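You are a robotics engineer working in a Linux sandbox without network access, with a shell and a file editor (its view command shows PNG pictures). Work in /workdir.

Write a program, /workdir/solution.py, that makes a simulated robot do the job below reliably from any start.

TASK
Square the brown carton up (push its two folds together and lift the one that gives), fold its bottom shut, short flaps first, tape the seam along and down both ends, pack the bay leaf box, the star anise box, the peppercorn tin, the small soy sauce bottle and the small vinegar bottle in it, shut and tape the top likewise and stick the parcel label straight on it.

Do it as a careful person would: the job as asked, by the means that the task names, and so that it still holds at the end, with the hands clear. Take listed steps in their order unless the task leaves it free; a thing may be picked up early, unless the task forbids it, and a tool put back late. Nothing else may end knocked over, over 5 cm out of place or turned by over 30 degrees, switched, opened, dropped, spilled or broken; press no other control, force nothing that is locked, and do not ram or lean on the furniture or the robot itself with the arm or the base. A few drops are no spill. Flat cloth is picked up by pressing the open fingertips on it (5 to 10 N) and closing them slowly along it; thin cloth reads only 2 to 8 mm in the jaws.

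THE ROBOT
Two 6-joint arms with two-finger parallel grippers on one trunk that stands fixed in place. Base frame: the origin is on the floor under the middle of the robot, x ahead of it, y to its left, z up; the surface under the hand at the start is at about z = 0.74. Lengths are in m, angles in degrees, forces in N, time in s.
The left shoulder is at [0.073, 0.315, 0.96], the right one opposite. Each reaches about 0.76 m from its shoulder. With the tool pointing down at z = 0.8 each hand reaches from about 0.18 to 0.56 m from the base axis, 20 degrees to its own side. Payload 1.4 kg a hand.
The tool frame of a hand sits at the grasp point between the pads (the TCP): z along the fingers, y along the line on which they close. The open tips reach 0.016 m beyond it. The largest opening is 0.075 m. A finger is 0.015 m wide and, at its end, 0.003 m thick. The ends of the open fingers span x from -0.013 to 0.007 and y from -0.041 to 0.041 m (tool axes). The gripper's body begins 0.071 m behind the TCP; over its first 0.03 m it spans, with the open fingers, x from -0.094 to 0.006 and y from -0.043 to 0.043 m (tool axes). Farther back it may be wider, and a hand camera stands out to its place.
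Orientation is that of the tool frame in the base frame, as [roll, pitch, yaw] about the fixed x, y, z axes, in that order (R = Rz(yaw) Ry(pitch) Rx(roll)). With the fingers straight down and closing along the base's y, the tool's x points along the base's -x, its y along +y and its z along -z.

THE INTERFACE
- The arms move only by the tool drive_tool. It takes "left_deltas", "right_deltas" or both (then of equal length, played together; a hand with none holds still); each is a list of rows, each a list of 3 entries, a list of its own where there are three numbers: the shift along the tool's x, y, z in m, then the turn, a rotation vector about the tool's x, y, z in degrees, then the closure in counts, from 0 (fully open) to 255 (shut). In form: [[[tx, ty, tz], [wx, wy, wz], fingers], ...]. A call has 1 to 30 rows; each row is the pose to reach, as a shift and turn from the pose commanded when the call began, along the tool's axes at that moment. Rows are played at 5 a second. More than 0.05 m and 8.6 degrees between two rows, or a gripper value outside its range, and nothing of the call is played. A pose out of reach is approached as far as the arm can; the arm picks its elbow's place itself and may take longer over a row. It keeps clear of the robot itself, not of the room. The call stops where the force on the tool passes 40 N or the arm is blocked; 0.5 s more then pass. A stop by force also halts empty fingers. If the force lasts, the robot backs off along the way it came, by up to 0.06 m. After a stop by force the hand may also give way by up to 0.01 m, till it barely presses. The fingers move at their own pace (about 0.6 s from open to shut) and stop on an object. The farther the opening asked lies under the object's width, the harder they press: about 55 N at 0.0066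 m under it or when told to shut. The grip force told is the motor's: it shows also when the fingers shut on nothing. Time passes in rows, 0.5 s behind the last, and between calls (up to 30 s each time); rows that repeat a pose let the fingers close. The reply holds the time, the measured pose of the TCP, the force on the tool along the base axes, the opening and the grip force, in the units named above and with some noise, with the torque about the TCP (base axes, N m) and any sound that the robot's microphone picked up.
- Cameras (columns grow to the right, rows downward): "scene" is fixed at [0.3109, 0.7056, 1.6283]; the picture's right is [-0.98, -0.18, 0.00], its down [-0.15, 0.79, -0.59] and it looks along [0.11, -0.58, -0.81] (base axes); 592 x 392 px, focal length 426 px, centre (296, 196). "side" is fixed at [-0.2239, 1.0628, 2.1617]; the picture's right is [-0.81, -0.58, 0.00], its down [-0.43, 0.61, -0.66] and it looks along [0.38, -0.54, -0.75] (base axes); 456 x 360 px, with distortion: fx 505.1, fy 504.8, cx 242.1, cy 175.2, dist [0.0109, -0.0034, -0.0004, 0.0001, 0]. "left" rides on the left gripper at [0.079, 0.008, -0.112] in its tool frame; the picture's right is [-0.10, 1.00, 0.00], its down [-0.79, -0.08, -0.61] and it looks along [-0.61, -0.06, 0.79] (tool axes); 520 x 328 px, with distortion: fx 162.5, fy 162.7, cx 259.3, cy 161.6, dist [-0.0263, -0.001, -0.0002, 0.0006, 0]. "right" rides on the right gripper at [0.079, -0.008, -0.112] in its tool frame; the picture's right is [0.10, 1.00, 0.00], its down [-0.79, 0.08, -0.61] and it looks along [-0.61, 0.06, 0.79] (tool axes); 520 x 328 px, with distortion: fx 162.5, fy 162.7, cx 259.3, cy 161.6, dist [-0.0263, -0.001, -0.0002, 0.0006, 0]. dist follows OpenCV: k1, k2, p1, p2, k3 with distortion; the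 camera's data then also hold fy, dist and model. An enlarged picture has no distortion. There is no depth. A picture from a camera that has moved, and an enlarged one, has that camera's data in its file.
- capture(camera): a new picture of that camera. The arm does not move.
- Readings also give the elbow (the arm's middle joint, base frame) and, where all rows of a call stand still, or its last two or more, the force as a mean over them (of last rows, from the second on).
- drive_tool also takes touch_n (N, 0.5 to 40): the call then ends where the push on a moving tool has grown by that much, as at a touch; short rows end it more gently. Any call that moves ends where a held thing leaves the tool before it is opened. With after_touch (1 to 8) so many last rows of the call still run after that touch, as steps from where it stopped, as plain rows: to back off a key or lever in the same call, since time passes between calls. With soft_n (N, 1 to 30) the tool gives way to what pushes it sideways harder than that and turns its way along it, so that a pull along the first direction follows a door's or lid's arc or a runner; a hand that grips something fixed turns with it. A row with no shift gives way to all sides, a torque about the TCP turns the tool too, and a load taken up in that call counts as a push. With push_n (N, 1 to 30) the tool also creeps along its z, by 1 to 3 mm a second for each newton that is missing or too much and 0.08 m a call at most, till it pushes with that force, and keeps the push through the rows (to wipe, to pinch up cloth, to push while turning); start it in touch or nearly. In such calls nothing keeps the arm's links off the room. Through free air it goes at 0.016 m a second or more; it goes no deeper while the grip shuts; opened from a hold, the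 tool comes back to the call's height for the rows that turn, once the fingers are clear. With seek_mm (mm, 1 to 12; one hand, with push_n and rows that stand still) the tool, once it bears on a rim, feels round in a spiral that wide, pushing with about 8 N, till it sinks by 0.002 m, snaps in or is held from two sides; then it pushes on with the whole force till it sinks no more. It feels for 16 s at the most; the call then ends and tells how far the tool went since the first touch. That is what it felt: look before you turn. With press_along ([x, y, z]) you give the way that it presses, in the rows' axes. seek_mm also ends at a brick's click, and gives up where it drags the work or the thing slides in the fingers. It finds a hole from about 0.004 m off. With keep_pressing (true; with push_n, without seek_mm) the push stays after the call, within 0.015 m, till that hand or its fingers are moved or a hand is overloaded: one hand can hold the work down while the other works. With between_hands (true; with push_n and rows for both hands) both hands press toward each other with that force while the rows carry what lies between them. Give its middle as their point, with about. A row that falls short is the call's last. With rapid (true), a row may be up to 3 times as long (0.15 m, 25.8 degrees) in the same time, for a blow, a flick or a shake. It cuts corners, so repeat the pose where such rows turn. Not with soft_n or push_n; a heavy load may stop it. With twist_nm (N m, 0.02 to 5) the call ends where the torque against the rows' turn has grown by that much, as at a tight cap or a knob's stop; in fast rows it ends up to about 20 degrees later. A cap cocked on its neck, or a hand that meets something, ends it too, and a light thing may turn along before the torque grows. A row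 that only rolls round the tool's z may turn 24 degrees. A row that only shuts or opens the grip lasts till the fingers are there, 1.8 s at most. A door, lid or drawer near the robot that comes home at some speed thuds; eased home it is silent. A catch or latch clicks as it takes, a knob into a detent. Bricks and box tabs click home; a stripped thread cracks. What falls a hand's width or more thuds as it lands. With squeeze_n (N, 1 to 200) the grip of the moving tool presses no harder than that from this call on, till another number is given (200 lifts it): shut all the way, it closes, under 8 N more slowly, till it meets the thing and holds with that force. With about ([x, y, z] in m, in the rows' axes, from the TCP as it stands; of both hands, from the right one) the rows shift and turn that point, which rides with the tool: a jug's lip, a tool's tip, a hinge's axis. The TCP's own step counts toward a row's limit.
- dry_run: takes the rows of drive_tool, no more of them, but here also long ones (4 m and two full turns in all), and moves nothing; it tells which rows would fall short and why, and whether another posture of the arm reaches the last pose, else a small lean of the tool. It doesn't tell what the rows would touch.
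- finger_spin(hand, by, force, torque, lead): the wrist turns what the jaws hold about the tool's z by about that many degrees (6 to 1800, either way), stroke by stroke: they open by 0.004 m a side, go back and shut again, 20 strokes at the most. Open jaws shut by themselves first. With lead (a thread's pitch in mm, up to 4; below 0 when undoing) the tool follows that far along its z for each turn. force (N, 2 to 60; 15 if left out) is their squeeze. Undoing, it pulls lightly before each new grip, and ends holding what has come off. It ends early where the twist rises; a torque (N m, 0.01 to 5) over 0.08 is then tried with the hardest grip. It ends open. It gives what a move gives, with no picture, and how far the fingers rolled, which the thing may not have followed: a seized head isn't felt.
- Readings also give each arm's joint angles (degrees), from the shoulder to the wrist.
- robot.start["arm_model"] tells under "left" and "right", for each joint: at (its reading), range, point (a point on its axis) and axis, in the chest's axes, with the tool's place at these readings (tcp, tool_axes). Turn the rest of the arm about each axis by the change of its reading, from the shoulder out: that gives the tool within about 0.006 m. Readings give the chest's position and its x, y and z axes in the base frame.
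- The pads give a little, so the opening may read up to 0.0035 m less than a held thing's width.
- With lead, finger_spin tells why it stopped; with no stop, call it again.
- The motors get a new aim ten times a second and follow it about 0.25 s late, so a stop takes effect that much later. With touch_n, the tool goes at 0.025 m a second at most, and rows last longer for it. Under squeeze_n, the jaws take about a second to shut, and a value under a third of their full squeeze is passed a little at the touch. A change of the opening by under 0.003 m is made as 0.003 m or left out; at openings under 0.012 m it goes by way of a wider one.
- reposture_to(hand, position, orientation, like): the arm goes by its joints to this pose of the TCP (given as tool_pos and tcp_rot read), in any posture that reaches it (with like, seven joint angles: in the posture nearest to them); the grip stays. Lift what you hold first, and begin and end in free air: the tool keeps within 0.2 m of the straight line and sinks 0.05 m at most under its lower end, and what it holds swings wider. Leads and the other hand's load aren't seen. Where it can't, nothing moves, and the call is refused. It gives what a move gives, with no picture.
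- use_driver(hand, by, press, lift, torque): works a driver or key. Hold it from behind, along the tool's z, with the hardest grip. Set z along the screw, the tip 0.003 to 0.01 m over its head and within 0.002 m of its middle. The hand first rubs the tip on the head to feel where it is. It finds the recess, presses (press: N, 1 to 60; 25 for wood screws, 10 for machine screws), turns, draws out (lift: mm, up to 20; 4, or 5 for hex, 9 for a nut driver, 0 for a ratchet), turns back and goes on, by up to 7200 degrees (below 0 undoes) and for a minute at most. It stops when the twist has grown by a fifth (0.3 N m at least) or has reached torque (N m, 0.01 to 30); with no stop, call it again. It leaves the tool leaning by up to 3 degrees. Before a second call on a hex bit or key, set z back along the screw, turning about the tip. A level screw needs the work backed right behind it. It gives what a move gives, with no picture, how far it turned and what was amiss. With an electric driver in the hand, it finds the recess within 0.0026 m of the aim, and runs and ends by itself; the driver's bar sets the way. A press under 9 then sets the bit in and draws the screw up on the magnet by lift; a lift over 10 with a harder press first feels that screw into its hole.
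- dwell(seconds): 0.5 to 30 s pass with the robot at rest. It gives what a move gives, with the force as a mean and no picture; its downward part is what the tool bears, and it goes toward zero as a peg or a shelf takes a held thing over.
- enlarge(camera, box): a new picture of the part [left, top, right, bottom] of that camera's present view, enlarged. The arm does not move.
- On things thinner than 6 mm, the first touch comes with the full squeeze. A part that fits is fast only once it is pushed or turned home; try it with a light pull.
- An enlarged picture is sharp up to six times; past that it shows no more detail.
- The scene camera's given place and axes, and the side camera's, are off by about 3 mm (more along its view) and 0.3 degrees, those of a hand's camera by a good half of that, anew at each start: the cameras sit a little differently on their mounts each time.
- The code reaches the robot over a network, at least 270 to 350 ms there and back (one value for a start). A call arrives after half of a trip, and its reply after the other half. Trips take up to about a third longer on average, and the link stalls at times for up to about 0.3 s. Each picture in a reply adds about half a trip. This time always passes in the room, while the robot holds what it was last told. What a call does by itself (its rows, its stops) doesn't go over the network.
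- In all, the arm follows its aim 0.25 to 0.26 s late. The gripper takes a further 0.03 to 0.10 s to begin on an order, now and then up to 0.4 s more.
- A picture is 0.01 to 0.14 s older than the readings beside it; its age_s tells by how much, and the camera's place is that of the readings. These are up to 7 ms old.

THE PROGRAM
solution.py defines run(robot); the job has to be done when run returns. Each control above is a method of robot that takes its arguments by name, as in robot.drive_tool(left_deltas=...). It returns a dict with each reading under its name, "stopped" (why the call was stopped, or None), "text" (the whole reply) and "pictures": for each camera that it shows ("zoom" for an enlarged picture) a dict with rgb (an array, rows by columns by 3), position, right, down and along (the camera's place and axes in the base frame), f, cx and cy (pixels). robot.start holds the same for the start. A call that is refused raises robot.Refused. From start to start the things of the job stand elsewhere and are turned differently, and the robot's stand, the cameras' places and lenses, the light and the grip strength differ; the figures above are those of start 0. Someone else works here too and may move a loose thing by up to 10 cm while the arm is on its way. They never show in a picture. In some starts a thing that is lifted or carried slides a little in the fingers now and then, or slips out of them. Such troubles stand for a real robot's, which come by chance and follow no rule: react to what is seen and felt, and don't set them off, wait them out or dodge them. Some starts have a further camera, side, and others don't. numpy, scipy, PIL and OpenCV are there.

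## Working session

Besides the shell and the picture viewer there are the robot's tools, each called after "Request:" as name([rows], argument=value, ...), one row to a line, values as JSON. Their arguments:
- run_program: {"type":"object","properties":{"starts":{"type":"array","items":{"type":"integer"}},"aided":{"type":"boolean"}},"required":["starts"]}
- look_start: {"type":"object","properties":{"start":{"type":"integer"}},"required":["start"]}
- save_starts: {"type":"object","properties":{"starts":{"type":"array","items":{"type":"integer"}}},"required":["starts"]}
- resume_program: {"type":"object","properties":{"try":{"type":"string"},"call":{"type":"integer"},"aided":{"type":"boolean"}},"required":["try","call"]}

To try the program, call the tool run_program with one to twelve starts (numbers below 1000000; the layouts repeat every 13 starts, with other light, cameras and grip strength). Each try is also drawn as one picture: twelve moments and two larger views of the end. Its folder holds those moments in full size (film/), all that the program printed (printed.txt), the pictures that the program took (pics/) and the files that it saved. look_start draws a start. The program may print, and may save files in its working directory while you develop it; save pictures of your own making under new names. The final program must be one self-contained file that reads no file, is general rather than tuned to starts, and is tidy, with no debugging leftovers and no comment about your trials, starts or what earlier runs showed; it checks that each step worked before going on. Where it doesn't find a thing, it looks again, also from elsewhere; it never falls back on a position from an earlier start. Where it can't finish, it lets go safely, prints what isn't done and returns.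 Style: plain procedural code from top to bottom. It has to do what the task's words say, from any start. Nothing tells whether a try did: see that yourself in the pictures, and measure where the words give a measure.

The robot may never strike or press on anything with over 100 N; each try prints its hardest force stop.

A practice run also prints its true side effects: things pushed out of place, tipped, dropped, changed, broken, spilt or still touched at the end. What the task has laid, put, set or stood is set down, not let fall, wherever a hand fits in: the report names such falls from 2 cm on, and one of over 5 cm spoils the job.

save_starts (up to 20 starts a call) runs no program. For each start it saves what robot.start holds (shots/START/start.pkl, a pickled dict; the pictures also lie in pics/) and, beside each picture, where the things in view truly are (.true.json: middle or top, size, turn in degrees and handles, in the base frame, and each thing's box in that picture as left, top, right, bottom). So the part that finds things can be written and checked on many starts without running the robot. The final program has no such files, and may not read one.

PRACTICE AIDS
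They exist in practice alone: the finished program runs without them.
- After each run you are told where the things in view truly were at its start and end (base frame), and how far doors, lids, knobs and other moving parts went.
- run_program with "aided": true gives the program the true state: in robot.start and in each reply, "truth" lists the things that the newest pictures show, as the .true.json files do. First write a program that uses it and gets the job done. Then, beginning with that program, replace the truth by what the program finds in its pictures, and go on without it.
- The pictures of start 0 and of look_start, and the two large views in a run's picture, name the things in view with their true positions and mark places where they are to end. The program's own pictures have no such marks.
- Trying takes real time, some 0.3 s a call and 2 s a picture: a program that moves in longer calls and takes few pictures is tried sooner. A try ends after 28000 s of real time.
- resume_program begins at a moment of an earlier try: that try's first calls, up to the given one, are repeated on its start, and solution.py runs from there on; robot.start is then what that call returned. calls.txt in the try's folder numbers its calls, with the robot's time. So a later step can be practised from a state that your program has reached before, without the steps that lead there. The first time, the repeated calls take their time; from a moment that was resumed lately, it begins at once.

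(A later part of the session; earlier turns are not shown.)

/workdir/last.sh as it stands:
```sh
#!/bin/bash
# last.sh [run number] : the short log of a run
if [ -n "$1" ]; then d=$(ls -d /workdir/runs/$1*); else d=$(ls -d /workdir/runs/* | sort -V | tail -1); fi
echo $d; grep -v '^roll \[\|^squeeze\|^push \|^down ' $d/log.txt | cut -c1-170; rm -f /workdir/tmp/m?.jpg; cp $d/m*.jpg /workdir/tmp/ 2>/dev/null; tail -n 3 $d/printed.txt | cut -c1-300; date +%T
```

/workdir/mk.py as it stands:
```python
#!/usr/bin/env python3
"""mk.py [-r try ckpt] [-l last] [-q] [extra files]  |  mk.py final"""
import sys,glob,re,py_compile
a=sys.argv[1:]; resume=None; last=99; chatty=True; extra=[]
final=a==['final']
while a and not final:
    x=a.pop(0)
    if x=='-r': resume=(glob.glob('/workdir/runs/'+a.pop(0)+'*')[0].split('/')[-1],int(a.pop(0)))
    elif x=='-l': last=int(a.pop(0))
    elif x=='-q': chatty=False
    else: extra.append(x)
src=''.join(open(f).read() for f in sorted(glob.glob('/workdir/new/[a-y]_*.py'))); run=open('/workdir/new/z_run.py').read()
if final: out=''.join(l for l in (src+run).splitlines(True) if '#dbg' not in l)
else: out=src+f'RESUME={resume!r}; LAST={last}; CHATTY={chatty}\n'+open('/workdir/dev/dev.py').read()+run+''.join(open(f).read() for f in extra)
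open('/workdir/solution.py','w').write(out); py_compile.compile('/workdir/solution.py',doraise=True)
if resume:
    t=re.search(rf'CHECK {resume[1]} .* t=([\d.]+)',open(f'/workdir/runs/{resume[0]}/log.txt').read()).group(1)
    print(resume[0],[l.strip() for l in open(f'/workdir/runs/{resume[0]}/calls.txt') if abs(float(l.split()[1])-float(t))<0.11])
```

```bash
cd /workdir; cat new/c_move.py new/z_run.py dev/dev.py
```

```text
# ---------------------------------------------------------------- moving

WIDE = 0.075
MOST_LAG = (0.125, 22.0)  # a tool that stays farther behind its command counts as blocked


def begin(robot):
    load_arms(robot.start)
    S.update(robot=robot, reply=robot.start, things={}, opening=dict.fromkeys(HANDS, WIDE), trim=dict.fromkeys(HANDS, NONE))
    S.update(held=dict.fromkeys(HANDS), load=dict.fromkeys(HANDS), adrift=set(), dropped=set(), other_ways=[])
    S.update(sent={hand: read_pose(hand) for hand in HANDS}, told={hand: read_pose(hand) for hand in HANDS})


def read_pose(hand):
    reply = S["reply"]
    return pose(reply[hand + "_tool_pos"], Rot.from_euler("xyz", reply[hand + "_tcp_rot"], degrees=True).as_matrix())


def truly(hand, T):
    return forward(ARM[hand], inverse(READ[hand], T))[0]


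def as_read(hand, T):
    """The pose to ask for so that the tool, with the weight it bears, truly comes to T; kept within the joints' ends."""
    arm, held = READ[hand], S["held"][hand]
    if held and held["name"] == "gun":
        T = pushing(hand, T, GUN_WEIGHT * UP, np.cross(T[:3, :3] @ apply(inv(held["grip"]), GUN_MIDDLE), GUN_WEIGHT * UP))
    q = inverse(ARM[hand], T)
    return forward(arm, np.clip(q, np.maximum(arm["low"] + 1.5, [-999, -999, 19, -999, -999, -999]), arm["high"] - 1.5))[0]


def here(hand):
    return truly(hand, read_pose(hand))


def told(hand):
    return S["told"][hand]


def tip_of(hand):
    return apply(here(hand), TIP)


def width(hand):
    return S["reply"][hand + "_grip_width"]


def tip_at(place, R, point=TIP):
    return pose(place - R @ point, R)


def hold(hand, name, grip, balls):
    """Notes that a hand has taken a thing from its place; the grip and the balls that fill the thing are in its own frame."""
    S["held"][hand], S["load"][hand] = dict(name=name, grip=grip, place=S["things"].pop(name), width=width(hand)), carried(inv(grip), balls)


def empty(hand):
    S["held"][hand] = S["load"][hand] = None


def start_afresh(hands):
    for hand in hands:
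        S["sent"][hand], S["told"][hand] = read_pose(hand), here(hand)


def anchor(hand):
    """After a row that fell short it is not known what the robot holds as its command; a move to where the tool is settles that."""
    reply = S["reply"]
    S["adrift"].discard(hand)
    with contextlib.suppress(S["robot"].Refused):
        S["robot"].reposture_to(hand=hand, position=list(reply[hand + "_tool_pos"]), orientation=list(reply[hand + "_tcp_rot"]), like=list(reply[hand + "_joint angles"]))
        start_afresh([hand])


def play(paths, **options):
    """Plays lists of tool poses, one list for each hand that moves; a stop on the way is trouble."""
    fine = {hand: [S["sent"][hand]] for hand in paths}
    for i in range(max(len(path) for path in paths.values())):
        legs = {hand: (fine[hand][-1], as_read(hand, path[min(i, len(path) - 1)])) for hand, path in paths.items()}
        n = max(len(line(A, B, 0.045, 8.0)) for A, B in legs.values())
        for hand, (A, B) in legs.items():
            fine[hand] += [blend(A, B, (k + 1) / n) for k in range(n)]
    for first in range(1, len(fine[hand]), 30):
        rows = {}
        for hand, path in fine.items():
            closure = round(255 * (1 - S["opening"][hand] / WIDE))
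            deltas = [inv(path[first - 1]) @ T for T in path[first:first + 30]]
            rows[hand + "_deltas"] = [[D[:3, 3].tolist(), rotvec(D[:3, :3]).tolist(), closure] for D in deltas]
            S["sent"][hand] = path[first:first + 30][-1]
        S["reply"] = S["robot"].drive_tool(**rows, **options)
        after_call(paths)  #dbg
        short = {hand: float(by) for hand, by in re.findall(r"(left|right) hand out of reach.*short by ([\d.]+) m", S["reply"]["text"])}
        S["adrift"].update(short)
        if S["reply"]["stopped"]:
            start_afresh(HANDS)
            raise Trouble(f"the arm {S['reply']['stopped']}")
        if max(short.values(), default=0) > 0.02:
            start_afresh(short)
            S["told"].update({hand: truly(hand, S["sent"][hand]) for hand in paths})
            raise FellShort("a pose was out of reach")
    S["told"].update({hand: path[-1] for hand, path in paths.items()})


def route(hand, goals, step=0.03, turn=7.0):
    return [T for A, B in zip([told(hand)] + list(goals), goals) for T in line(A, B, step, turn)]


def go(hand, *goals, step=0.03, turn=7.0):
    play({hand: route(hand, goals, step, turn)})


def together(goals, step=0.025, turn=7.0):
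    play({hand: route(hand, way, step, turn) for hand, way in goals.items()})


def settle(hand, T, tries=2):
    """Makes up for the joints' friction until the tool rests at T."""
    for _ in range(tries):
        now, C = here(hand), told(hand)
        if np.linalg.norm(apply(T, TIP) - apply(now, TIP)) < 0.002:
            break
        go(hand, moved(C, apply(T, TIP) - apply(now, TIP)))


def jaws(hand, opening, **options):
    S["opening"][hand] = opening
    play({hand: [told(hand)] * 2}, **options)


def wait(seconds):
    S["reply"] = S["robot"].dwell(seconds=seconds)


def other_arm(hand):
    """Balls round the other arm and what it holds."""
    other = OTHER[hand]
    balls = outline(other, here(other))
    return balls if S["load"][other] is None else np.vstack([balls, carried(here(other), S["load"][other])])


def way_out(hand, T, blocks):
    """Of some straight ways that lead a hand from T out of the work, the one with the most room."""
    ways = [line(T, moved(backed(T, back), up * UP + aside), 0.012) for back, up in ((0.07, 0), (0.05, 0.05), (0, 0.09))
            for aside in (NONE, 0.03 * X, -0.03 * X, 0.03 * Y, -0.03 * Y)]
    scores = [ease(hand, np.array(way), blocks, other_arm(hand), width(hand), S["load"][hand], 0.04, 0.0) for way in ways]
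    return ways[np.argmax([score.mean() + score.min() for score in scores])]


def way_to(hand, T, blocks, opening=None):
    """A clear path for a hand; where the work is too near for one curve, it begins or ends with a straight stretch."""
    opening = S["opening"][hand] if opening is None else opening
    if hand in S["adrift"]:
        anchor(hand)
    ways = []
    for leave, arrive in ((0, 0), (1, 0), (0, 1), (1, 1)):
        head = [told(hand)] + (way_out(hand, told(hand), blocks)[1::2] if leave else [])
        tail = (way_out(hand, T, blocks)[1::2][::-1] if arrive else []) + [T]
        path, room = passage(hand, head[-1], tail[0], blocks, other_arm(hand), max(opening, width(hand)), S["load"][hand])
        for way in (head[1:], tail[:-1]):
            room = min([room, *ease(hand, np.array(way), blocks, other_arm(hand), width(hand), S["load"][hand], 0.04, 0.0)]) if way else room
        ways.append((room, head[1:] + path + tail[1:]))
        if room > 0.25:
            break
    room, path = max(ways, key=lambda way: way[0])
    if room < 0.2: log("  travel", hand, "room", round(room, 2), len(ways))  #dbg
    S["opening"][hand], S["trim"][hand] = opening, NONE
    return path


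def travel(hand, T, blocks, opening=None):
    """Takes a hand to T along a clear path; where the robot cuts that short, it plans anew from there."""
    for tries_left in (2, 1, 0):
        try:
            return play({hand: way_to(hand, T, blocks, opening)})
        except FellShort:
            log("  fell short", hand, mm(apart(here(hand), T)[0]))  #dbg
            if not tries_left:
                raise


def pushing(hand, T, force=NONE, moment=NONE):
    """The pose to ask for so that the soft joints hold the tool at T while it gives this force and moment."""
    q = inverse(ARM[hand], T)
    _, points, axes = forward(ARM[hand], q)
    torque = np.cross(axes, T[:3, 3] - points) @ force + axes @ moment
    return forward(ARM[hand], q + np.degrees(torque / STIFFNESS))[0]


def effort(T, force=NONE, moment=NONE, free=NONE, point=TIP):
    """What a hand is to do: be at T and push; along free, the work decides where its point comes to rest."""
    return T, force, moment, free, point


def servo(efforts, step=0.008):
    """One step of pushing, for one hand or both; learns from where they come to rest and returns by how much they miss."""
    goals, misses = {}, {}
    for hand, (T, force, moment, _, _) in efforts.items():
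        goal = moved(pushing(hand, T, force, moment), S["trim"][hand])
        goals[hand] = [blend(T, goal, 1 / max(1, *np.divide(apart(T, goal), MOST_LAG)))]
    together(goals, step, 5.0)
    for hand, (T, _, _, free, point) in efforts.items():
        misses[hand] = miss = apply(here(hand), point) - apply(T, point)
        S["trim"][hand] = np.clip(S["trim"][hand] - 0.7 * (miss - free * (miss @ free)), -0.035, 0.035)
    return misses


def rest_pose(hand):
    return pose([0.27, SIDE[hand] * 0.33, 1.0], leaning(0, 22))


def rest(*hands):
    for hand in hands:
        if apart(told(hand), rest_pose(hand))[0] > 0.01:
            travel(hand, rest_pose(hand), room())


# ---------------------------------------------------------------- the job

STEPS = [
    ("look at the table", survey),
    ("lay the tape gun ready", park_gun),
    ("square the carton up", square_up),
    ("stand the carton on its top flaps", stand_on_flaps),
    ("fold its bottom flaps", lambda: fold_flaps(ON_FLAPS)),
    ("tape its bottom", tape_seam),
    ("turn it over", turn_over),
    ("pack the goods", pack),
    ("fold its top flaps", lambda: fold_flaps(ON_BOTTOM)),
    ("tape its top", tape_seam),
    ("move it off the tape gun's place", shift_carton),
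    ("lay the label on it", lambda: lay_label(take_label())),
    ("press the label on", press_label),
    ("put the tape gun back", return_gun),
]


def note_loss(hand):
    """Where a hand has lost what it held, that is to be sought below it; what has fallen into the open carton is packed."""
    held = S["held"][hand]
    if held and abs(width(hand) - held["width"]) > 0.006:
        empty(hand)
        T = here(hand) @ inv(held["grip"])
        inside = held["name"] in GOODS and (np.abs(apply(inv(S["things"]["carton"]), T[:3, 3]))[:2] < HALF[:2]).all()
        if not inside:
            S["things"][held["name"]] = placed(*T[:2, 3], held["place"][2, 3], yaw_of(T))
            S["dropped"].add(held["name"])


def let_go():
    """Ends all pushing, takes the hands out of the work and puts back what they still hold."""
    wait(1)
    for hand in HANDS:
        note_loss(hand)
    for hand in sorted(HANDS, key=lambda hand: S["held"][hand] is not None):
        with contextlib.suppress(Trouble, S["robot"].Refused):
            go(hand, here(hand))
            if not S["held"][hand]:
                empty(hand)
                jaws(hand, min(width(hand) + 0.012, WIDE))
            if apart(here(hand), rest_pose(hand))[0] > 0.03:
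                play({hand: way_out(hand, told(hand), room())})
            if S["held"][hand]:
                (lay_gun if hand == "right" else stand_good)(S["held"][hand]["place"])
            rest(hand)


def attempt(what, step):
    """Tries a step a few times, each time from how things are found to be; tells whether it was done."""
    for tries in range(4):
        try:
            if tries and S.get("upper"):
                find_carton()
            step()
            return True
        except (Trouble, S["robot"].Refused) as trouble:
            print(f"Could not {what}: {trouble}.")
            if failed(trouble, tries): return False  #dbg
            if "edges" in S:
                let_go()
    return False


def run(robot):
    begin(robot)
    for n, (what, step) in enumerate(STEPS):
        if skip(n):  #dbg
            continue  #dbg
        if not attempt(what, step):
            print("Not done: " + "; ".join(what for what, _ in STEPS[n:]) + ".")
            return
        checkpoint(n)  #dbg
    print("The carton is packed, taped and labelled.")
# ---------------------------------------------------------------- development only
import pickle, copy, os, sys, time, traceback
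np.set_printoptions(precision=3, suppress=True, linewidth=220)
LOG = open("log.txt", "w"); SHOTS = []; D = dict(truth={}, fresh={}, shift=np.zeros(3), n=0, kept=[])
def mm(v): return np.round(np.asarray(v) * 1000).astype(int) if np.ndim(v) else round(v * 1000)
def log(*a):
    print(" ".join(" ".join(str(x) for x in a).split()).replace("[ ", "["), file=LOG, flush=True)
def said(): return " ".join(l for l in S["reply"]["text"].split("\n") if not l.startswith(("left", "right", "chest", "time")))
def after_call(paths):
    s = said()
    if s and s not in ("heard: rip",) and "roll_to" not in [f.name for f in traceback.extract_stack()]: log("   said", S["reply"]["time_s"], s[:200])
    if "out of reach" in S["reply"]["text"]:
        log("   REACH", [l[:420] for l in S["reply"]["text"].split("\n") if "reach" in l], [(inverse(READ[h], S["sent"][h]).round(), inverse(READ[h], read_pose(h)).round()) for h in paths])
    D["rips"] = D.get("rips", 0) + s.count("rip")
def note(reply):
    D["fresh"] = {t["name"]: t for t in reply.get("truth") or []}; D["truth"].update(D["fresh"]); D["recent"] = {**D.get("recent", {}), **D["fresh"]}
def after_look(reply, picture): note(reply)
def aided(): return bool(D["truth"])
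TRUE_NAMES = {"gun": "red tape gun", "label": "parcel label", "carton": "brown carton"}
def true_miss(name, T):
    t = D["truth"].get(TRUE_NAMES.get(name, name))
    if not t: return ""
    e = T[:2, 3] - t["centre"][:2]
    if name == "carton" and not S["upper"]: D["shift"] = np.r_[e, 0]
    return f"miss {mm(e)} {wrap(yaw_of(T) - t['yaw'] - 90 * (name == 'carton')):.0f}"
def keep(tag, im):
    im = cv2.resize(np.ascontiguousarray(im[..., ::-1]), (520, 344), interpolation=cv2.INTER_AREA)
    cv2.putText(im, tag, (4, 16), cv2.FONT_HERSHEY_SIMPLEX, 0.55, (0, 255, 255), 2); SHOTS.append(im)
    k = (len(SHOTS) - 1) // 9 * 9; ims = SHOTS[k:k + 9]; n = 3 if len(ims) > 4 else 2
    ims = ims + [np.zeros_like(im)] * (-len(ims) % n)
    cv2.imwrite(f"m{k//9}.jpg", np.vstack([np.hstack(ims[i:i + n]) for i in range(0, len(ims), n)]), [1, 88])
def shot(tag, camera=None, place=None, radius=0.2):
    camera = camera or list(S["whole"])[-1]
    camera = camera if camera in HANDS or camera in S["whole"] else "scene"
    place = S["things"]["carton"][:3, 3] + 0.03 * UP if place is None else place
    picture = look(camera, place, radius); keep(tag, picture["rgb"]); return picture
def peek(camera="scene"): note(S["robot"].capture(camera=camera))
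def true_carton():
    """The carton's pose from the truth, shifted into the program's own frame; its way up is what the program believes."""
    B, f = S["things"]["carton"], D["recent"]
    t = f.get("brown carton inside")
    if abs(B[2, 2]) > 0.9 and not t and "brown carton" in f:
        t = f["brown carton"]; yaw, mine = t["yaw"] + 90, yaw_of(B)
        xy = min((np.array(t["centre"][:2]) + s * 0.0768 * rot(UP, yaw)[:2, 0] for s in (1, -1)), key=lambda p: np.linalg.norm(p - B[:2, 3]))
    elif abs(B[2, 2]) > 0.9 and t:
        xy, yaw = np.array(t["top"][:2]), t["yaw"] + 90; mine = yaw_of(B)
    elif abs(B[2, 1]) > 0.9 and "brown carton" in f:
        t = f["brown carton"]; yaw, mine = t["yaw"], yaw_of(B)
        xy = min((np.array(t["centre"][:2]) + s * 0.0768 * rot(UP, yaw)[:2, 0] for s in (1, -1)), key=lambda p: np.linalg.norm(p - B[:2, 3]))
    elif abs(B[2, 0]) > 0.9 and "brown carton" in f:
        t = f["brown carton"]; xy, yaw = np.array(t["centre"][:2]), t["yaw"] + 90; mine = math.degrees(math.atan2(-B[1, 2], -B[0, 2]))
    else: return None
    return pose([*(xy + D["shift"][:2]), B[2, 3]], rot(UP, wrap(yaw - mine, 180)) @ B[:3, :3])
def truth_line(tag=None, camera=None):
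    if not (aided() and (CHATTY or tag)): return ""
    D["recent"] = {}
    shot(tag, camera) if tag else peek()
    f = D["recent"]; t = f.get("brown carton inside") or f.get("brown carton"); s = ""
    if t: s = f"c={mm(np.array((t.get('top') or t['centre'])) + D['shift'])} y={t['yaw'] + 90:.0f} t={f.get('brown carton', {}).get('tilt', '')} "
    for n in ("left", "right", "back"):
        if f"brown carton {n} wall" in f: s += f"{n[0]}w={f[f'brown carton {n} wall']['now']:.0f} "; break
    for end in ("bottom", "top"):
        s += end[0].upper() + ":" + ",".join(f"{n[0]}{f[k]['now']:.0f}" for n in ("left", "right", "front", "back") for k in [f"brown carton {n} {end} flap"] if k in f) + " "
    return s
def record(tag, pictures):
    D["n"] += 1
    pickle.dump(dict(tag=tag, pictures=[{k: v for k, v in p.items() if k != "colours"} for p in pictures], truth=D["recent"], shift=D["shift"], true=true_carton() if aided() and S["upper"] else None, all=D["truth"],
                     S={k: S.get(k) for k in ("things", "upper", "lower", "edges", "wood")}), open(f"rec{D['n']:02d}.pkl", "wb"))
def skip(n):
    if n == 0 and RESUME:
        robot = S["robot"]; state, arm, read, d = pickle.load(open(f"/workdir/runs/{RESUME[0]}/ck{RESUME[1]}.pkl", "rb"))
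        S.update(state, robot=robot); ARM.update(arm); READ.update(read); D.update(d, n=0)
    if n == 0 and not RESUME: note(S["robot"].start)
    return bool(RESUME) and n <= RESUME[1] or n > LAST
def checkpoint(n):
    wait(0.5); log(f"CHECK {n} {STEPS[n][0]} t={S['reply']['time_s']} cpu={time.process_time():.0f}")
    pickle.dump(({k: v for k, v in S.items() if k not in ("robot", "last seen in")}, ARM, READ, D), open(f"ck{n}.pkl", "wb"))
def failed(trouble, tries):
    log("FAILED", trouble, traceback.format_exc().split("\n")[-12:-2:2])
    log("  last:", [l[:260] for l in S["reply"]["text"].split("\n") if "reach" in l or "stop" in l or "joint" in l])
    if "carton" in S["things"]:
        for camera in S["whole"]: shot("failed", camera, radius=0.3)
    return tries >= GIVE_UP
GIVE_UP = 1
_load_arms = load_arms
def load_arms(start):
    if RESUME:
        state, arm, read, d = pickle.load(open(f"/workdir/runs/{RESUME[0]}/ck{RESUME[1]}.pkl", "rb")); ARM.update(arm); READ.update(read)
    else: _load_arms(start)
def true_roller():
    if not (aided() and CHATTY): return ""
    D["recent"] = {}; peek(list(S["whole"])[-1]); t = D["recent"].get("red tape gun"); B = true_carton()
    if not t or B is None: return ""
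    G = here("right") @ inv(WORKING); c = np.array(t["centre"]); d = np.array(t["handles"][0]) - c
    R = Rot.align_vectors([unit(d), G[:3, 2]], [unit([-0.094, -0.017, 0]), [0, 0, 1]], [100, 1])[0].as_matrix()
    return f"true {mm(apply(inv(B), c + D['shift'] + R @ ROLLER))} box {mm(apply(inv(S['things']['carton']), B[:3, 3])[:2])}"

def carton_seen(pictures, B, fits):
    before = S["things"]["carton"]; T = true_carton() if aided() else None; best = max(fits, key=lambda f: f[2])
    miss = "" if T is None else f"miss {mm(B[:2, 3] - T[:2, 3])} {rotvec(B[:3, :3] @ T[:3, :3].T)[2]:.0f}"
    log("  carton", mm(B[:2, 3]), "moved", mm(B[:2, 3] - before[:2, 3]), round(apart(before, B)[1]), f"sh={best[1]:.0f}" * bool(abs(best[1]) > 2), *D.pop("fits"), miss, "" if best[2] > 0.13 else "UNCLEAR", "" if best is fits[0] else "OTHER WAY")
    if best[2] < 0.17 or best is not fits[0] or T is not None and apart(B, T)[0] > 0.008: record(traceback.extract_stack()[-3].name, pictures)
_glance = glance
def glance(*a, **k):
    D["recent"] = {}
    return _glance(*a, **k)
```

```bash
cd /workdir; cat new/h_gun.py new/n_label.py
```

```text
# ---------------------------------------------------------------- taking the tape gun and laying it down

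def gun_room(G, grips):
    """The room that the right hand has for gripping the gun, at one or many places and with one or many grips."""
    blocks = room("gun")
    return np.minimum(*[ease("right", T, blocks, (), 0.06) for T in (G @ grips, backed(G @ grips, 0.085))])


def take_gun(choose):
    """Grips the lying gun by its handle, with the grip that choose() gives, and lifts it."""
    for _ in range(5):
        grip = choose()
        travel("right", backed(S["things"]["gun"] @ grip, 0.085), room(), 0.06)
        if not look_again("gun", ["right"]):
            continue
        T = S["things"]["gun"] @ grip
        go("right", backed(T, 0.04), step=0.02)
        settle("right", backed(T, 0.04))
        go("right", told("right") @ pose([0, 0, 0.04]), step=0.015)
        jaws("right", 0.0, squeeze_n=200)
        log("  gun grip", mm(here("right")[:3, 3] - T[:3, 3]), rotvec(T[:3, :3].T @ here("right")[:3, :3]).round(1), width("right"))  #dbg
        if 0.018 < width("right") < 0.026:
            hold("right", "gun", grip, GUN_BALLS)
            return go("right", moved(T, 0.01 * UP), moved(T, 0.05 * UP), step=0.015)
        jaws("right", 0.06)
        go("right", backed(T, 0.085))
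    raise Trouble("the tape gun could not be gripped")


def lay_gun(G):
    T = G @ S["held"]["right"]["grip"]
    travel("right", moved(T, 0.05 * UP), room())
    go("right", moved(T, 0.012 * UP), step=0.015)
    settle("right", moved(T, 0.012 * UP), 1)
    empty("right")
    S["things"]["gun"] = G
    go("right", moved(told("right"), -0.014 * UP), step=0.004)
    jaws("right", 0.06)
    go("right", backed(told("right"), 0.08), step=0.02)


def carrying_grip(G):
    """The grip for taking the gun from where it lies to G."""
    score = np.minimum(gun_room(S["things"]["gun"], CARRYING), gun_room(G, CARRYING))
    k = (np.minimum(score, 0.8) - 0.015 * np.arange(len(score))).argmax()
    log("  carry grip", k, "score", score[k].round(2))  #dbg
    return CARRYING[k]


def parking_place():
    """A place out of the way where the gun can be carried to and then be gripped for work."""
    (near, right), C = S["edges"], S["things"]["carton"]
    G = flat_poses(lattice((near + 0.02, right + 0.05), (0.6, 0.0), 0.02, np.arange(-180, 180, 10)), GUN_LYING)
    balls = G[:, None, :3, 3] + GUN_BALLS[:, :3] @ G[:, :3, :3].transpose(0, 2, 1)
    hub = G[:, :3, 3] + G[:, :3, :3] @ HUB
    busy = [] if S["upper"] else [block(C, [-0.18, -0.4, 0], [0.14, 0.11, 0.1])]
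    clear = (gaps(balls, room("gun")[1:] + busy) - GUN_BALLS[:, 3]).min(1)
    aside = np.linalg.norm(balls[..., :2] - [0.46, S.setdefault("middle", C[1, 3] - 0.08)], axis=2).min(1)
    inside = np.minimum(hub[:, 0] - near, hub[:, 1] - right - 0.02)
    score = np.minimum(np.minimum(clear / 0.035, (inside - 0.03) / 0.04), 1)
    for further in (lambda: gun_room(G, WORKING), lambda: np.max([np.minimum(gun_room(G, grip), first) for grip, first in zip(CARRYING, gun_room(S["things"]["gun"], CARRYING))], 0)):
        G, score, aside, inside = (v[score > min(0.3, score.max() - 0.1)] for v in (G, score, aside, inside))
        score = np.minimum(score, further() / 0.8)
    k = (score + np.minimum(aside, 0.42) / 0.3 + inside).argmax()
    log("  parking", G[k, :2, 3], round(yaw_of(G[k])), "score", score[k].round(2), "aside", aside[k].round(2))  #dbg
    return G[k]


def park_gun():
    G = parking_place()
    take_gun(lambda: carrying_grip(G))
    S.setdefault("gun's home", S["held"]["right"]["place"])
    lay_gun(G)


def return_gun():
    home = S["gun's home"]
    take_gun(lambda: carrying_grip(home))
    lay_gun(home)
    look_again("gun", ["right"])
    distance, angle = apart(S["things"]["gun"], home)
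    if distance > 0.03 or angle > 15:
        raise Trouble("the tape gun does not lie in its place")
    rest(*HANDS)


# ---------------------------------------------------------------- the label

LABEL_BALLS = np.array([[x, y, -0.02 - y / 3, 0.02] for x in (-0.025, 0.025) for y in (-0.03, 0, 0.03)])
DABS = np.array([tip_at(NONE, leaning(way, tilt, roll)) for way in (0, 90, 180, 270) for tilt in (10, 20, 30) for roll in ((90, -90) if way % 180 else (0, 180))])


def label_spot(turn):
    """The label's place in the carton's frame: in the middle of the near flap, along the seam."""
    return placed(-0.038, 0, TOP, turn)


def label_grip(skew, flip, tilt):
    """The tool's pose, in the label's frame, for pinching its free end."""
    return tip_at([0.025 * sin(skew), -0.045 - 0.004 * sin(skew) ** 2, 0], leaning(90 + skew, 90 - tilt, 90 * flip))


def label_options():
    """Ways to pinch the label on its feeder and to lay it, as (skew, flip, tilt, turn), with the room for each pinch."""
    options = np.array(list(itertools.product(range(-90, 91, 15), (1, -1), (8, 16, 24, 32, 40), (0, 180))))
    T = S["things"]["label"] @ np.array([label_grip(*option[:3]) for option in options])
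    return options, np.min([ease("right", one, room("label"), (), 0.03) for one in (T, backed(T, 0.05), moved(T, 0.06 * UP))], 0)


def laying(option, height=0.0):
    return moved(label_spot(option[3]) @ label_grip(*option[:2], 26), (height + 0.004) * UP)


def label_flaws(options):
    return np.abs(options[:, 0]) / 500 + np.maximum(options[:, 2] - 20, 0) / 100


def sliding(B, then):
    return [B @ pose(PIVOT)] + line(B @ pose(PIVOT), then @ pose(PIVOT), 0.02, 5.0)


def labelling_place(B, nip_choice):
    """A place off the gun's home where the right hand can lay the label on the carton."""
    options, score = label_options()
    score = np.minimum(score, 0.7) - label_flaws(options)
    options = np.unique(options[score > score.max() - 0.1] * [1, 1, 0, 1], axis=0)
    needs = [("right", np.array([laying(option, height) for option in options]), 0.012, None) for height in (0, 0.07)]
    needs += [(hand, pose(PIVOT + 0.035 * SIDE[hand] * X) @ nip_choice[hand][0], WIDE, None) for hand in HANDS]

    def further(then):
        return min(*[score.max() for score in nip_scores(nip_choice, sliding(B, then)).values()], 0.75) - np.dot(apart(B, then), [0.25, 0.0008])

    return best_place(needs, ON_BOTTOM, np.arange(0, 141, 10), further, 0.025, avoid=[block(S["gun's home"], [-0.19, -0.08, -0.03], [0.16, 0.07, 0.1])])[0]


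def shift_carton():
    then = S["things"]["carton"] = carry(labelling_place, sliding)
    rest(*HANDS)
    find_carton()
    log("  shifted", truth_line("shifted"))  #dbg
    distance, angle = apart(S["things"]["carton"], then)
    if distance > 0.03 or angle > 15:
        raise Trouble("the carton has not come along")


def label_on(T, least=0.25):
    """The label's pose if the half away from its free end lies flat near the pose T, else None."""
    found, score = find(glance(T[:3, 3], 0.12), HALF_LABEL_PROBES, T[2, 3], T[:2, 3] - 0.04, T[:2, 3] + 0.04, yaw_of(T) + np.arange(-24, 25, 6), 0.008)
    log("  label on", mm((inv(T) @ found)[:2, 3]), round(yaw_of(inv(T) @ found), 1), round(score, 2), true_miss("label", found))  #dbg
    return found if score > least else None


def take_label():
    """Pinches the label's free end and peels it off the feeder; returns how it is pinched."""
    S["things"].setdefault("label", S["things"]["feeder"])
    for _ in range(5):
        options, score = label_options()
        for height in (0, 0.07):
            score = np.minimum(score, ease("right", S["things"]["carton"] @ np.array([laying(option, height) for option in options]), room("carton"), (), 0.012))
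        k = (np.minimum(score, 0.7) - label_flaws(options)).argmax()
        grip = label_grip(*options[k, :3])
        log("  label grip", options[k], score[k].round(2))  #dbg
        travel("right", backed(S["things"]["label"] @ grip, 0.055), room(), 0.03)
        stayed = look_again("label", ["right"])
        L = S["things"]["feeder"] = S["things"]["label"]
        if not stayed:
            continue
        go("right", backed(L @ grip, 0.035), step=0.012)
        settle("right", backed(L @ grip, 0.035), 3)
        go("right", told("right") @ pose([0, 0, 0.035]), step=0.01)
        settle("right", L @ grip, 3)
        jaws("right", 0.0, squeeze_n=40)
        go("right", *[moved(told("right"), up * UP - back * L[:3, 1]) for up, back in ((0.02, 0.008), (0.09, 0.02))], step=0.008)
        S["load"]["right"] = carried(inv(grip), LABEL_BALLS)
        travel("right", S["things"]["carton"] @ laying(options[k], 0.085), room("label"))
        if label_on(L, 0.45) is None:
            S["things"].pop("label")
            return options[k]
        S["load"]["right"] = None
    raise Trouble("the label could not be taken")


def lay_label(option):
    """Lowers the label on its spot, shifts it there until it lies straight, and draws the fingers from under it."""
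    if not find_carton():
        travel("right", S["things"]["carton"] @ laying(option, 0.085), room())
    B = held = S["things"]["carton"]
    spot = S["label spot"] = label_spot(option[3])
    for height in (0.085, 0.06, 0.04, 0.025, 0.012, 0.004, 0.0):
        servo({"right": effort(B @ laying(option, height))})
    for _ in range(4):
        lies = label_on(B @ spot)
        if lies is None:
            raise Trouble("the label is not on the carton")
        distance, angle = apart(lies, B @ spot)
        if distance < 0.006 and angle < 3.5:
            break
        held = B @ spot @ inv(lies) @ held
        for height in (0.015, 0.015, 0.004, 0.0):
            servo({"right": effort(held @ laying(option, height))})
    jaws("right", 0.012)
    S["load"]["right"], T = None, told("right")
    out = -unit(T[:3, 2] * (X + Y))
    go("right", moved(T, 0.028 * out), moved(T, 0.045 * out + 0.045 * UP), step=0.006)


def press_label():
    """Presses the label on with the fingertips, from its middle outward; rubbing would drag the carton."""
    L = S["things"]["carton"] @ S["label spot"]
    corners = [L @ pose([x, y, z]) @ DABS for x in (-0.026, 0.026) for y in (-0.05, 0.05) for z in (0, 0.05)]
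    score = np.array([np.min([ease(hand, T, room("carton")) for T in corners], 0) for hand in HANDS])
    h, k = np.unravel_index(score.argmax(), score.shape)
    hand, dab = HANDS[h], DABS[k]
    log("  dab", hand, k, score[h, k].round(2))  #dbg
    rest(OTHER[hand])
    travel(hand, L @ pose(0.045 * UP) @ dab, room(), 0.0)
    for x in (0, 0.026, -0.026):
        for y in (0, 0.016, 0.033, 0.049, -0.016, -0.033, -0.049):
            over, down = L @ pose([x, y, 0.01]) @ dab, L @ pose([x, y, 0]) @ dab
            servo({hand: effort(over)}, 0.02)
            play({hand: [moved(T, S["trim"][hand]) for T in [down] + [pushing(hand, down, -7 * UP)] * 3 + [over]]})
    go(hand, moved(told(hand), 0.04 * UP))
    rest(hand)
    find_carton()
    lies = label_on(S["things"]["carton"] @ S["label spot"])
    shot("labelled", "scene", radius=0.14)  #dbg
    if lies is None or apart(lies, S["things"]["carton"] @ S["label spot"])[1] > 8:
        raise Trouble("the label does not lie straight on the carton")
```

```bash
cd /workdir; ./mk.py -q
```

```text
(no output)
```

Request:
run_program(starts=[1], aided=true)

```text
start 1: the program ran to its end; ended at 1866 s after 909 calls; force stops 0; side effects: none; picture: runs/097_start1/film.png
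truly, at the start (base frame, m): brown carton middle [0.515, 0.101, 0.742], turned -90.0 degrees; bay leaf box middle [0.564, 0.352, 0.76], turned 41.0 degrees; brown carton inside top [0.47, 0.102, 0.818], turned -90.0 degrees; star anise box middle [0.479, 0.451, 0.764], turned 41.0 degrees; peppercorn tin middle [0.515, 0.535, 0.772], turned 41.0 degrees; small soy sauce bottle middle [0.653, 0.377, 0.784], turned 41.0 degrees; small vinegar bottle middle [0.585, 0.456, 0.784], turned 41.0 degrees; parcel label middle [0.494, -0.41, 0.815], turned -90.0 degrees; brown carton back bottom flap middle [0.425, -0.048, 0.751], turned to 0.0 degrees (shut 90.0, open 0.0); brown carton front bottom flap middle [0.426, 0.102, 0.742], turned to 0.0 degrees (shut 90.0, open 0.0); brown carton left bottom flap middle [0.43, 0.137, 0.748], turned to 0.0 degrees (shut 90.0, open 0.0); brown carton back wall middle [0.514, -0.048, 0.751], turned to 178.0 degrees (shut 90.0, open 0.0); brown carton left wall middle [0.515, 0.137, 0.748], turned to 2.0 degrees (shut 90.0, open 0.0); red tape gun middle [0.462, -0.25, 0.769], turned 9.0 degrees; brown carton back top flap middle [0.603, -0.049, 0.751], turned to 0.0 degrees (shut 90.0, open 0.0); brown carton front top flap middle [0.604, 0.101, 0.742], turned to 0.0 degrees (shut 90.0, open 0.0)
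truly, at the end (base frame, m): brown carton middle [0.465, -0.092, 0.792], turned 161.0 degrees; bay leaf box middle [0.548, -0.014, 0.803], turned 71.0 degrees; brown carton inside top [0.49, -0.019, 0.748], turned 161.0 degrees; star anise box middle [0.559, -0.013, 0.767], turned 72.0 degrees; peppercorn tin middle [0.545, -0.085, 0.775], turned 57.0 degrees; small soy sauce bottle middle [0.473, -0.043, 0.784], turned 90.0 degrees; small vinegar bottle middle [0.485, 0.009, 0.784], turned 73.0 degrees; parcel label middle [0.476, -0.054, 0.845], turned -109.0 degrees; red tape gun middle [0.452, -0.258, 0.769], turned 8.0 degrees; label feeder middle [0.52, -0.41, 0.777], turned -90.0 degrees; brown carton front top flap middle [0.477, -0.056, 0.843], turned to 90.1 degrees (shut 90.0, open 0.0); goods tray middle [0.553, 0.429, 0.746], turned 41.0 degrees; brown carton right wall middle [0.383, 0.017, 0.792], turned to 89.3 degrees (shut 90.0, open 0.0); brown carton right top flap middle [0.419, 0.005, 0.836], turned to 94.9 degrees (shut 90.0, open 0.0); brown carton back top flap middle [0.501, 0.018, 0.843], turned to 90.1 degrees (shut 90.0, open 0.0); brown carton back wall middle [0.513, 0.054, 0.792], turned to 90.7 degrees (shut 90.0, open 0.0)
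truly, parts that move: brown carton back bottom flap turns from 90 (shut) to 0 (open) degrees: 0 at the start, -1.7 to 90.3 on the way, 90 at the end; brown carton front bottom flap turns from 90 (shut) to 0 (open) degrees: 0 at the start, 0 to 90.3 on the way, 90 at the end; brown carton left bottom flap turns from 90 (shut) to 0 (open) degrees: 0 at the start, -0.5 to 152.4 on the way, 89.7 at the end; brown carton back wall turns from 90 (shut) to 0 (open) degrees: 178 at the start, 48.7 to 178 on the way, 90.7 at the end; brown carton left wall turns from 90 (shut) to 0 (open) degrees: 2 at the start, 2 to 131.3 on the way, 89.3 at the end; brown carton back top flap turns from 90 (shut) to 0 (open) degrees: 0 at the start, -1.9 to 90.3 on the way, 90.1 at the end; brown carton front top flap turns from 90 (shut) to 0 (open) degrees: 0 at the start, -0.8 to 90.3 on the way, 90.1 at the end; brown carton left top flap turns from 90 (shut) to 0 (open) degrees: 0 at the start, -2.6 to 104.2 on the way, 89.8 at the end
The carton is packed, taped and labelled.
```

```bash
cd /workdir; ./last.sh
```

```text
/workdir/runs/097_start1
flaws 3891 2898 [-0.1 -0.2 0.1 1.9 -1.2 -0.2] [0.1 0. -0.3 3.5 2.4 3.3] []
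seen carton [0.511 0.096 0.74 ] 0 1.11 miss [-4 -5] -0
seen board [0.66 0.005 0.745] -89 0.63
seen gun [0.456 -0.257 0.769] 9 0.79 miss [-6 -7] 0
seen label [0.49 -0.42 0.815] -88 0.88 miss [-4 -10] 2
seen tray [0.546 0.425 0.752] 41 0.83
seen bay leaf box [0.559 0.352 0.76 ] 41 0.8 miss [-5 0] -0
seen star anise box [0.473 0.449 0.764] 41 0.56 miss [-6 -2] 0
seen peppercorn tin [0.51 0.533 0.772] 0 0.8 miss [-5 -2] -41
seen small soy sauce bottle [0.649 0.375 0.784] 0 0.68 miss [-4 -2] -41
seen small vinegar bottle [0.583 0.453 0.784] 0 0.77 miss [-2 -3] -41
CHECK 0 look at the table t=115.9 cpu=49
parking [0.324 -0.554] 20 score 1.0 aside 0.53
carry grip 0 score 0.83
seen gun [0.455 -0.255 0.769] 9 0.83 miss [-7 -5] -0
gun grip [1 0 1] [-0.1 0. -0.4] 0.0217
CHECK 1 lay the tape gun ready t=144.3 cpu=50
seen carton [0.51 0.102 0.74 ] 0 1.35 miss [-5 1] -0
touched -0.012 3 3
flaws 3891 2902 [-0.1 -0.1 0.1 1.9 -1.2 -0.2] [0. 0.1 -0.2 3.5 2.4 3.3] [0.2 0. ]
seen carton [0.51 0.1 0.74] 0 2.1 miss [-5 -1] -0
at folds [-15 115 2] [-18 -249 11] want 12 span 364
seen carton [0.511 0.081 0.74 ] 2 1.55 miss [-4 -1] 1
at folds [-18 119 2] [-18 -251 9] want 10 span 370
over 40 [-1 0 9] [6 10 1] c=[471 44 825] y=-2 t=4 lw=128 B:l0,r0,b0 T:l0,r0
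carton [513 37] moved [-7 -19] 3 sh=-3 0.29/0.55/502 miss [-2 -6] 0
square c=[470 45 818] y=-2 t=0 lw=87 B:l0,r0,f0 T:l-0,r0
CHECK 2 square the carton up t=359.9 cpu=60
stand-up left [0. -30. 1. 0.01] 30 [420 40] 30 0.76
carton [514 37] moved [1 0] 0 sh=-3 0.28/0.63/585 miss [-1 -7] 0
at flap [-3 2 -3] c=[470 45 818] y=-2 t=0 lw=87 B:l0,r0,f0,b0 T:b0
hooked 0.0031 c=[531 44 890] y=-2 t=29 lw=85 B:l0,r0,f0,b-1 T:b0
stood c=[420 52 911] y=30 t=90 lw=83 B:l0,r0,f0,b1 T:b-0
carton [422 43] moved [2 3] 0 sh=-7 0.27/0.50/520 0.06/0.18/471 miss [2 -9] 0
CHECK 3 stand the carton on its top flaps t=413.5 cpu=71
place [0.428 -0.135] 0 score 0.69
place [0.415 -0.135] 5 score 0.67
place [0.478 -0.097] 45 score 0.83
carton [423 43] moved [0 0] 0 sh=-7 0.25/1.00/572 miss [3 -8] -0
pinch ('left', 0.0028, array([0, -1, -3])) ('right', 0.0028, array([0, 1, -3]))
placed [428 -135 866] 0 c=[430 -134 912] y=0 t=91 lw=91 B:l1,r-1,f0,b1 T:r0
carton [423 -135] moved [-5 0] 2 0.24/0.66/402 miss [-3 -5] -1
pinch ('left', 0.0025, array([1, -1, 1]))
roll far 45.0 [6 3 0] [-1. 2. -3.]
roll far 80.0 [3 3 -1] [0. 1. -1.]
roll far 46 [2 1 0] [-1. 0. 1.]
carton [427 -139] moved [3 -5] 0 0.26/0.44/463 miss [0 -3] -0
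pinch ('left', 0.0025, array([1, 0, 0]))
roll near 80.0 [-3 0 -1] [-0. 0. -0.]
roll near 46 [1 1 -1] [0. 0. -0.]
folded c=[483 -92 911] y=45 t=90 lw=89 B:l92,r87,f46,b44 T:l-0,f0
CHECK 4 fold its bottom flaps t=611.8 cpu=91
seen gun [0.325 -0.552 0.769] 21 0.76 miss [-8 -6] 1
gun grip [0 1 -1] [-0.4 0.3 -0. ] 0.0217
carton [482 -94] moved [5 4] 0 0.20/0.55/433 miss [-1 -2] 0
roof [-5 4 3] c=[484 -92 911] y=45 t=90 lw=89 B:l92,r90,f90,b90 T:l-0
carton [490 -98] moved [8 -4] 2 0.31/0.54/511 0.18/0.46/579 miss [0 -4] -0
tape [10 9 9 9 9 9 9 9 8 8 8 5 5 4 5 9 9 9 9]
CHECK 5 tape its bottom t=790.0 cpu=104
end place 0.62
nip room [np.float64(0.83), np.float64(0.86)]
carton [487 -94] moved [-3 3] 0 0.23/0.51/495 miss [-3 0] -0
nip [491 -170 928] 8 [-9 -6 21] [3 -9 14]
nip [491 -170 928] 0 [-3 1 -12] [3 1 -7]
nip [491 -170 928] 0 [0 1 -15] [0 4 -7]
carton [447 -156] moved [-18 4] 5 0.26/0.59/275 0.11/0.25/334 miss [-2 -2] 2
end grip right 0.35 [77 -20 106] [0. 0.643 -0.766] [340 -160] 0
carton [445 -156] moved [-2 1] 2 0.25/0.67/406 miss [-4 -1] -0
pinch ('right', 0.0025, array([-1, 0, -2]))
carton [342 -166] moved [2 -6] 0 0.24/1.00/357 0.07/0.09/305 miss [-2 -3] 0
stood c=[344 -163 748] y=180 t=90 lw=89 B:l90,b90 T:l0,r1,f0,b0
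place [0.39 0.178] 40 score 0.78
carton [343 -166] moved [0 0] 0 0.24/0.76/510 miss [-1 -3] 0
pinch ('left', 0.0028, array([0, 0, -4])) ('right', 0.0028, array([1, 0, -1]))
placed [390 178 792] 40 c=[389 177 750] y=219 t=91 lw=89 B:l90,r90 T:l-0,r-2,f0,b0
CHECK 6 turn it over t=951.8 cpu=129
take peppercorn tin score 1.0 tool [0.591 -0.341 -0.731]
seen peppercorn tin [0.51 0.533 0.772] 0 0.65 miss [-5 -2] -41
took 0.0487 [-1 -2 -3]
carton [387 175] moved [-3 -3] 0 0.25/0.51/363 miss [-3 -1] 1
put [-3 1 -4] 0.0487
in peppercorn tin [-5 4 -6]
take star anise box score 1.0 tool [0.422 -0.485 -0.766]
seen star anise box [0.474 0.45 0.764] 40 0.67 miss [-5 -1] -1
took 0.044 [0 0 0]
carton [386 175] moved [-1 1] 0 0.25/0.51/366 miss [-4 0] 1
put [0 1 0] 0.044
in star anise box [2 5 -5]
take bay leaf box score 0.59 tool [0.419 -0.487 -0.766]
seen bay leaf box [0.56 0.35 0.76] 41 0.85 miss [-4 -2] -0
took 0.0468 [-1 -2 -2]
carton [386 176] moved [0 0] 0 0.25/0.50/360 miss [-4 0] 1
put [-2 1 -2] 0.0468
in bay leaf box [-1 6 -5]
take small vinegar bottle score 1.0 tool [0.663 -0.383 -0.643]
seen small vinegar bottle [0.58 0.455 0.784] 0 0.7 miss [-5 -1] -41
took 0.0254 [2 1 2]
put [0 0 2] 0.0254
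staging [324 425]
take small vinegar bottle score 0.88 tool [-0.042 0.115 -0.993]
seen small vinegar bottle [0.322 0.425 0.78 ] 0 0.62 miss [-5 -2] -23
took 0.0254 [-2 0 -2]
carton [387 176] moved [0 0] 0 0.26/0.48/465 miss [-3 0] 0
put [1 -1 -2] 0.0254
in small vinegar bottle [1 -1 -1]
take small soy sauce bottle score 1.0 tool [0.709 -0.41 -0.574]
seen small soy sauce bottle [0.65 0.375 0.784] 0 0.57 miss [-3 -2] -41
took 0.0254 [2 0 1]
put [0 0 1] 0.0254
staging [324 425]
take small soy sauce bottle score 0.88 tool [-0.024 0.066 -0.998]
seen small soy sauce bottle [0.319 0.425 0.78 ] 0 0.65 miss [-6 -2] -42
took 0.0254 [0 0 -2]
carton [386 176] moved [-1 0] 0 0.25/0.60/450 miss [-4 0] 0
put [1 -1 -2] 0.0254
in small soy sauce bottle [-2 3 -2]
CHECK 7 pack the goods t=1255.5 cpu=152
place [0.453 -0.147] -5 score 0.61
place [0.49 -0.122] 5 score 0.45
place [0.49 -0.16] 40 score 0.7
carton [387 177] moved [1 1] 0 0.25/0.51/472 miss [-3 1] 1
pinch ('left', 0.0028, array([-2, -1, -3])) ('right', 0.0028, array([3, 3, 1]))
placed [453 -148 792] -5 c=[455 -145 748] y=174 t=90 lw=89 B:l90,r90 T:l-2,r1,f0,b0
carton [452 -146] moved [0 1] 1 0.25/0.47/373 miss [-2 0] -0
pinch ('left', 0.0025, array([1, -1, 2]))
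roll far 45.0 [5 2 0] [-1. 1. -3.]
roll far 80.0 [4 2 0] [0. 1. -1.]
roll far 46 [3 1 -1] [-1. 0. 1.]
carton [459 -148] moved [6 -2] 2 0.24/0.53/389 miss [1 -3] 0
pinch ('left', 0.0025, array([0, 0, 1]))
roll near 80.0 [-1 0 0] [-0. -0. 0.]
roll near 46 [2 0 -1] [0. -0. -1.]
folded c=[499 -153 748] y=221 t=90 rw=89 B:r90,f90 T:l87,r95,f45,b44
CHECK 8 fold its top flaps t=1461.0 cpu=169
seen gun [0.326 -0.554 0.769] 20 0.75 miss [-7 -6] -1
gun grip [0 0 -1] [-0.6 0.4 -0.4] 0.0217
carton [498 -154] moved [8 6] 1 0.17/0.52/342 miss [-1 -1] -0
roof [-4 4 3] c=[499 -153 748] y=221 t=90 rw=89 B:r90,b90 T:r95,f90,b90
carton [498 -157] moved [0 -3] 0 0.28/0.36/399 0.12/0.06/452 miss [0 -4] -0
tape [9 9 9 9 9 9 9 9 9 9 9 7 6 7 4 9 9 9 9]
CHECK 9 tape its top t=1640.8 cpu=180
place [0.49 -0.01] 80 score 0.68
nip room [np.float64(0.77), np.float64(0.92)]
carton [495 -154] moved [-3 3] 0 0.24/0.23/405 miss [-3 -1] -0
carton [493 -25] moved [3 -15] 7 0.29/0.37/392 miss [-2 -2] -0
shifted c=[495 -23 748] y=253 t=90 rw=89 B: T:r95,f90,b90
CHECK 10 move it off the tape gun's place t=1693.2 cpu=187
label grip [0 -1 32 180] 0.65
seen label [0.489 -0.416 0.815] -89 0.88 miss [-5 -6] 1
label on [-34 -43] -0.8 0.07 miss [-34 -328] 18
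carton [494 -25] moved [1 0] 0 0.25/0.38/395 miss [-1 -2] -0
label on [-1 -1] -0.1 0.93 miss [-7 -3] -0
CHECK 11 lay the label on it t=1741.1 cpu=191
dab right 16 0.79
carton [484 -23] moved [-10 2] 2 0.25/0.33/396 miss [-2 -3] 0
label on [-2 -2] -0.0 0.93 miss [-6 -3] 0
CHECK 12 press the label on t=1829.8 cpu=195
carry grip 0 score 0.83
seen gun [0.326 -0.556 0.769] 23 0.81 miss [-7 -6] 2
gun grip [2 2 -1] [0.5 0. -0.3] 0.0217
seen gun [0.445 -0.263 0.769] 9 0.78 miss [-7 -5] 1
CHECK 13 put the tape gun back t=1865.7 cpu=197
The carton is packed, taped and labelled.
02:19:41
```

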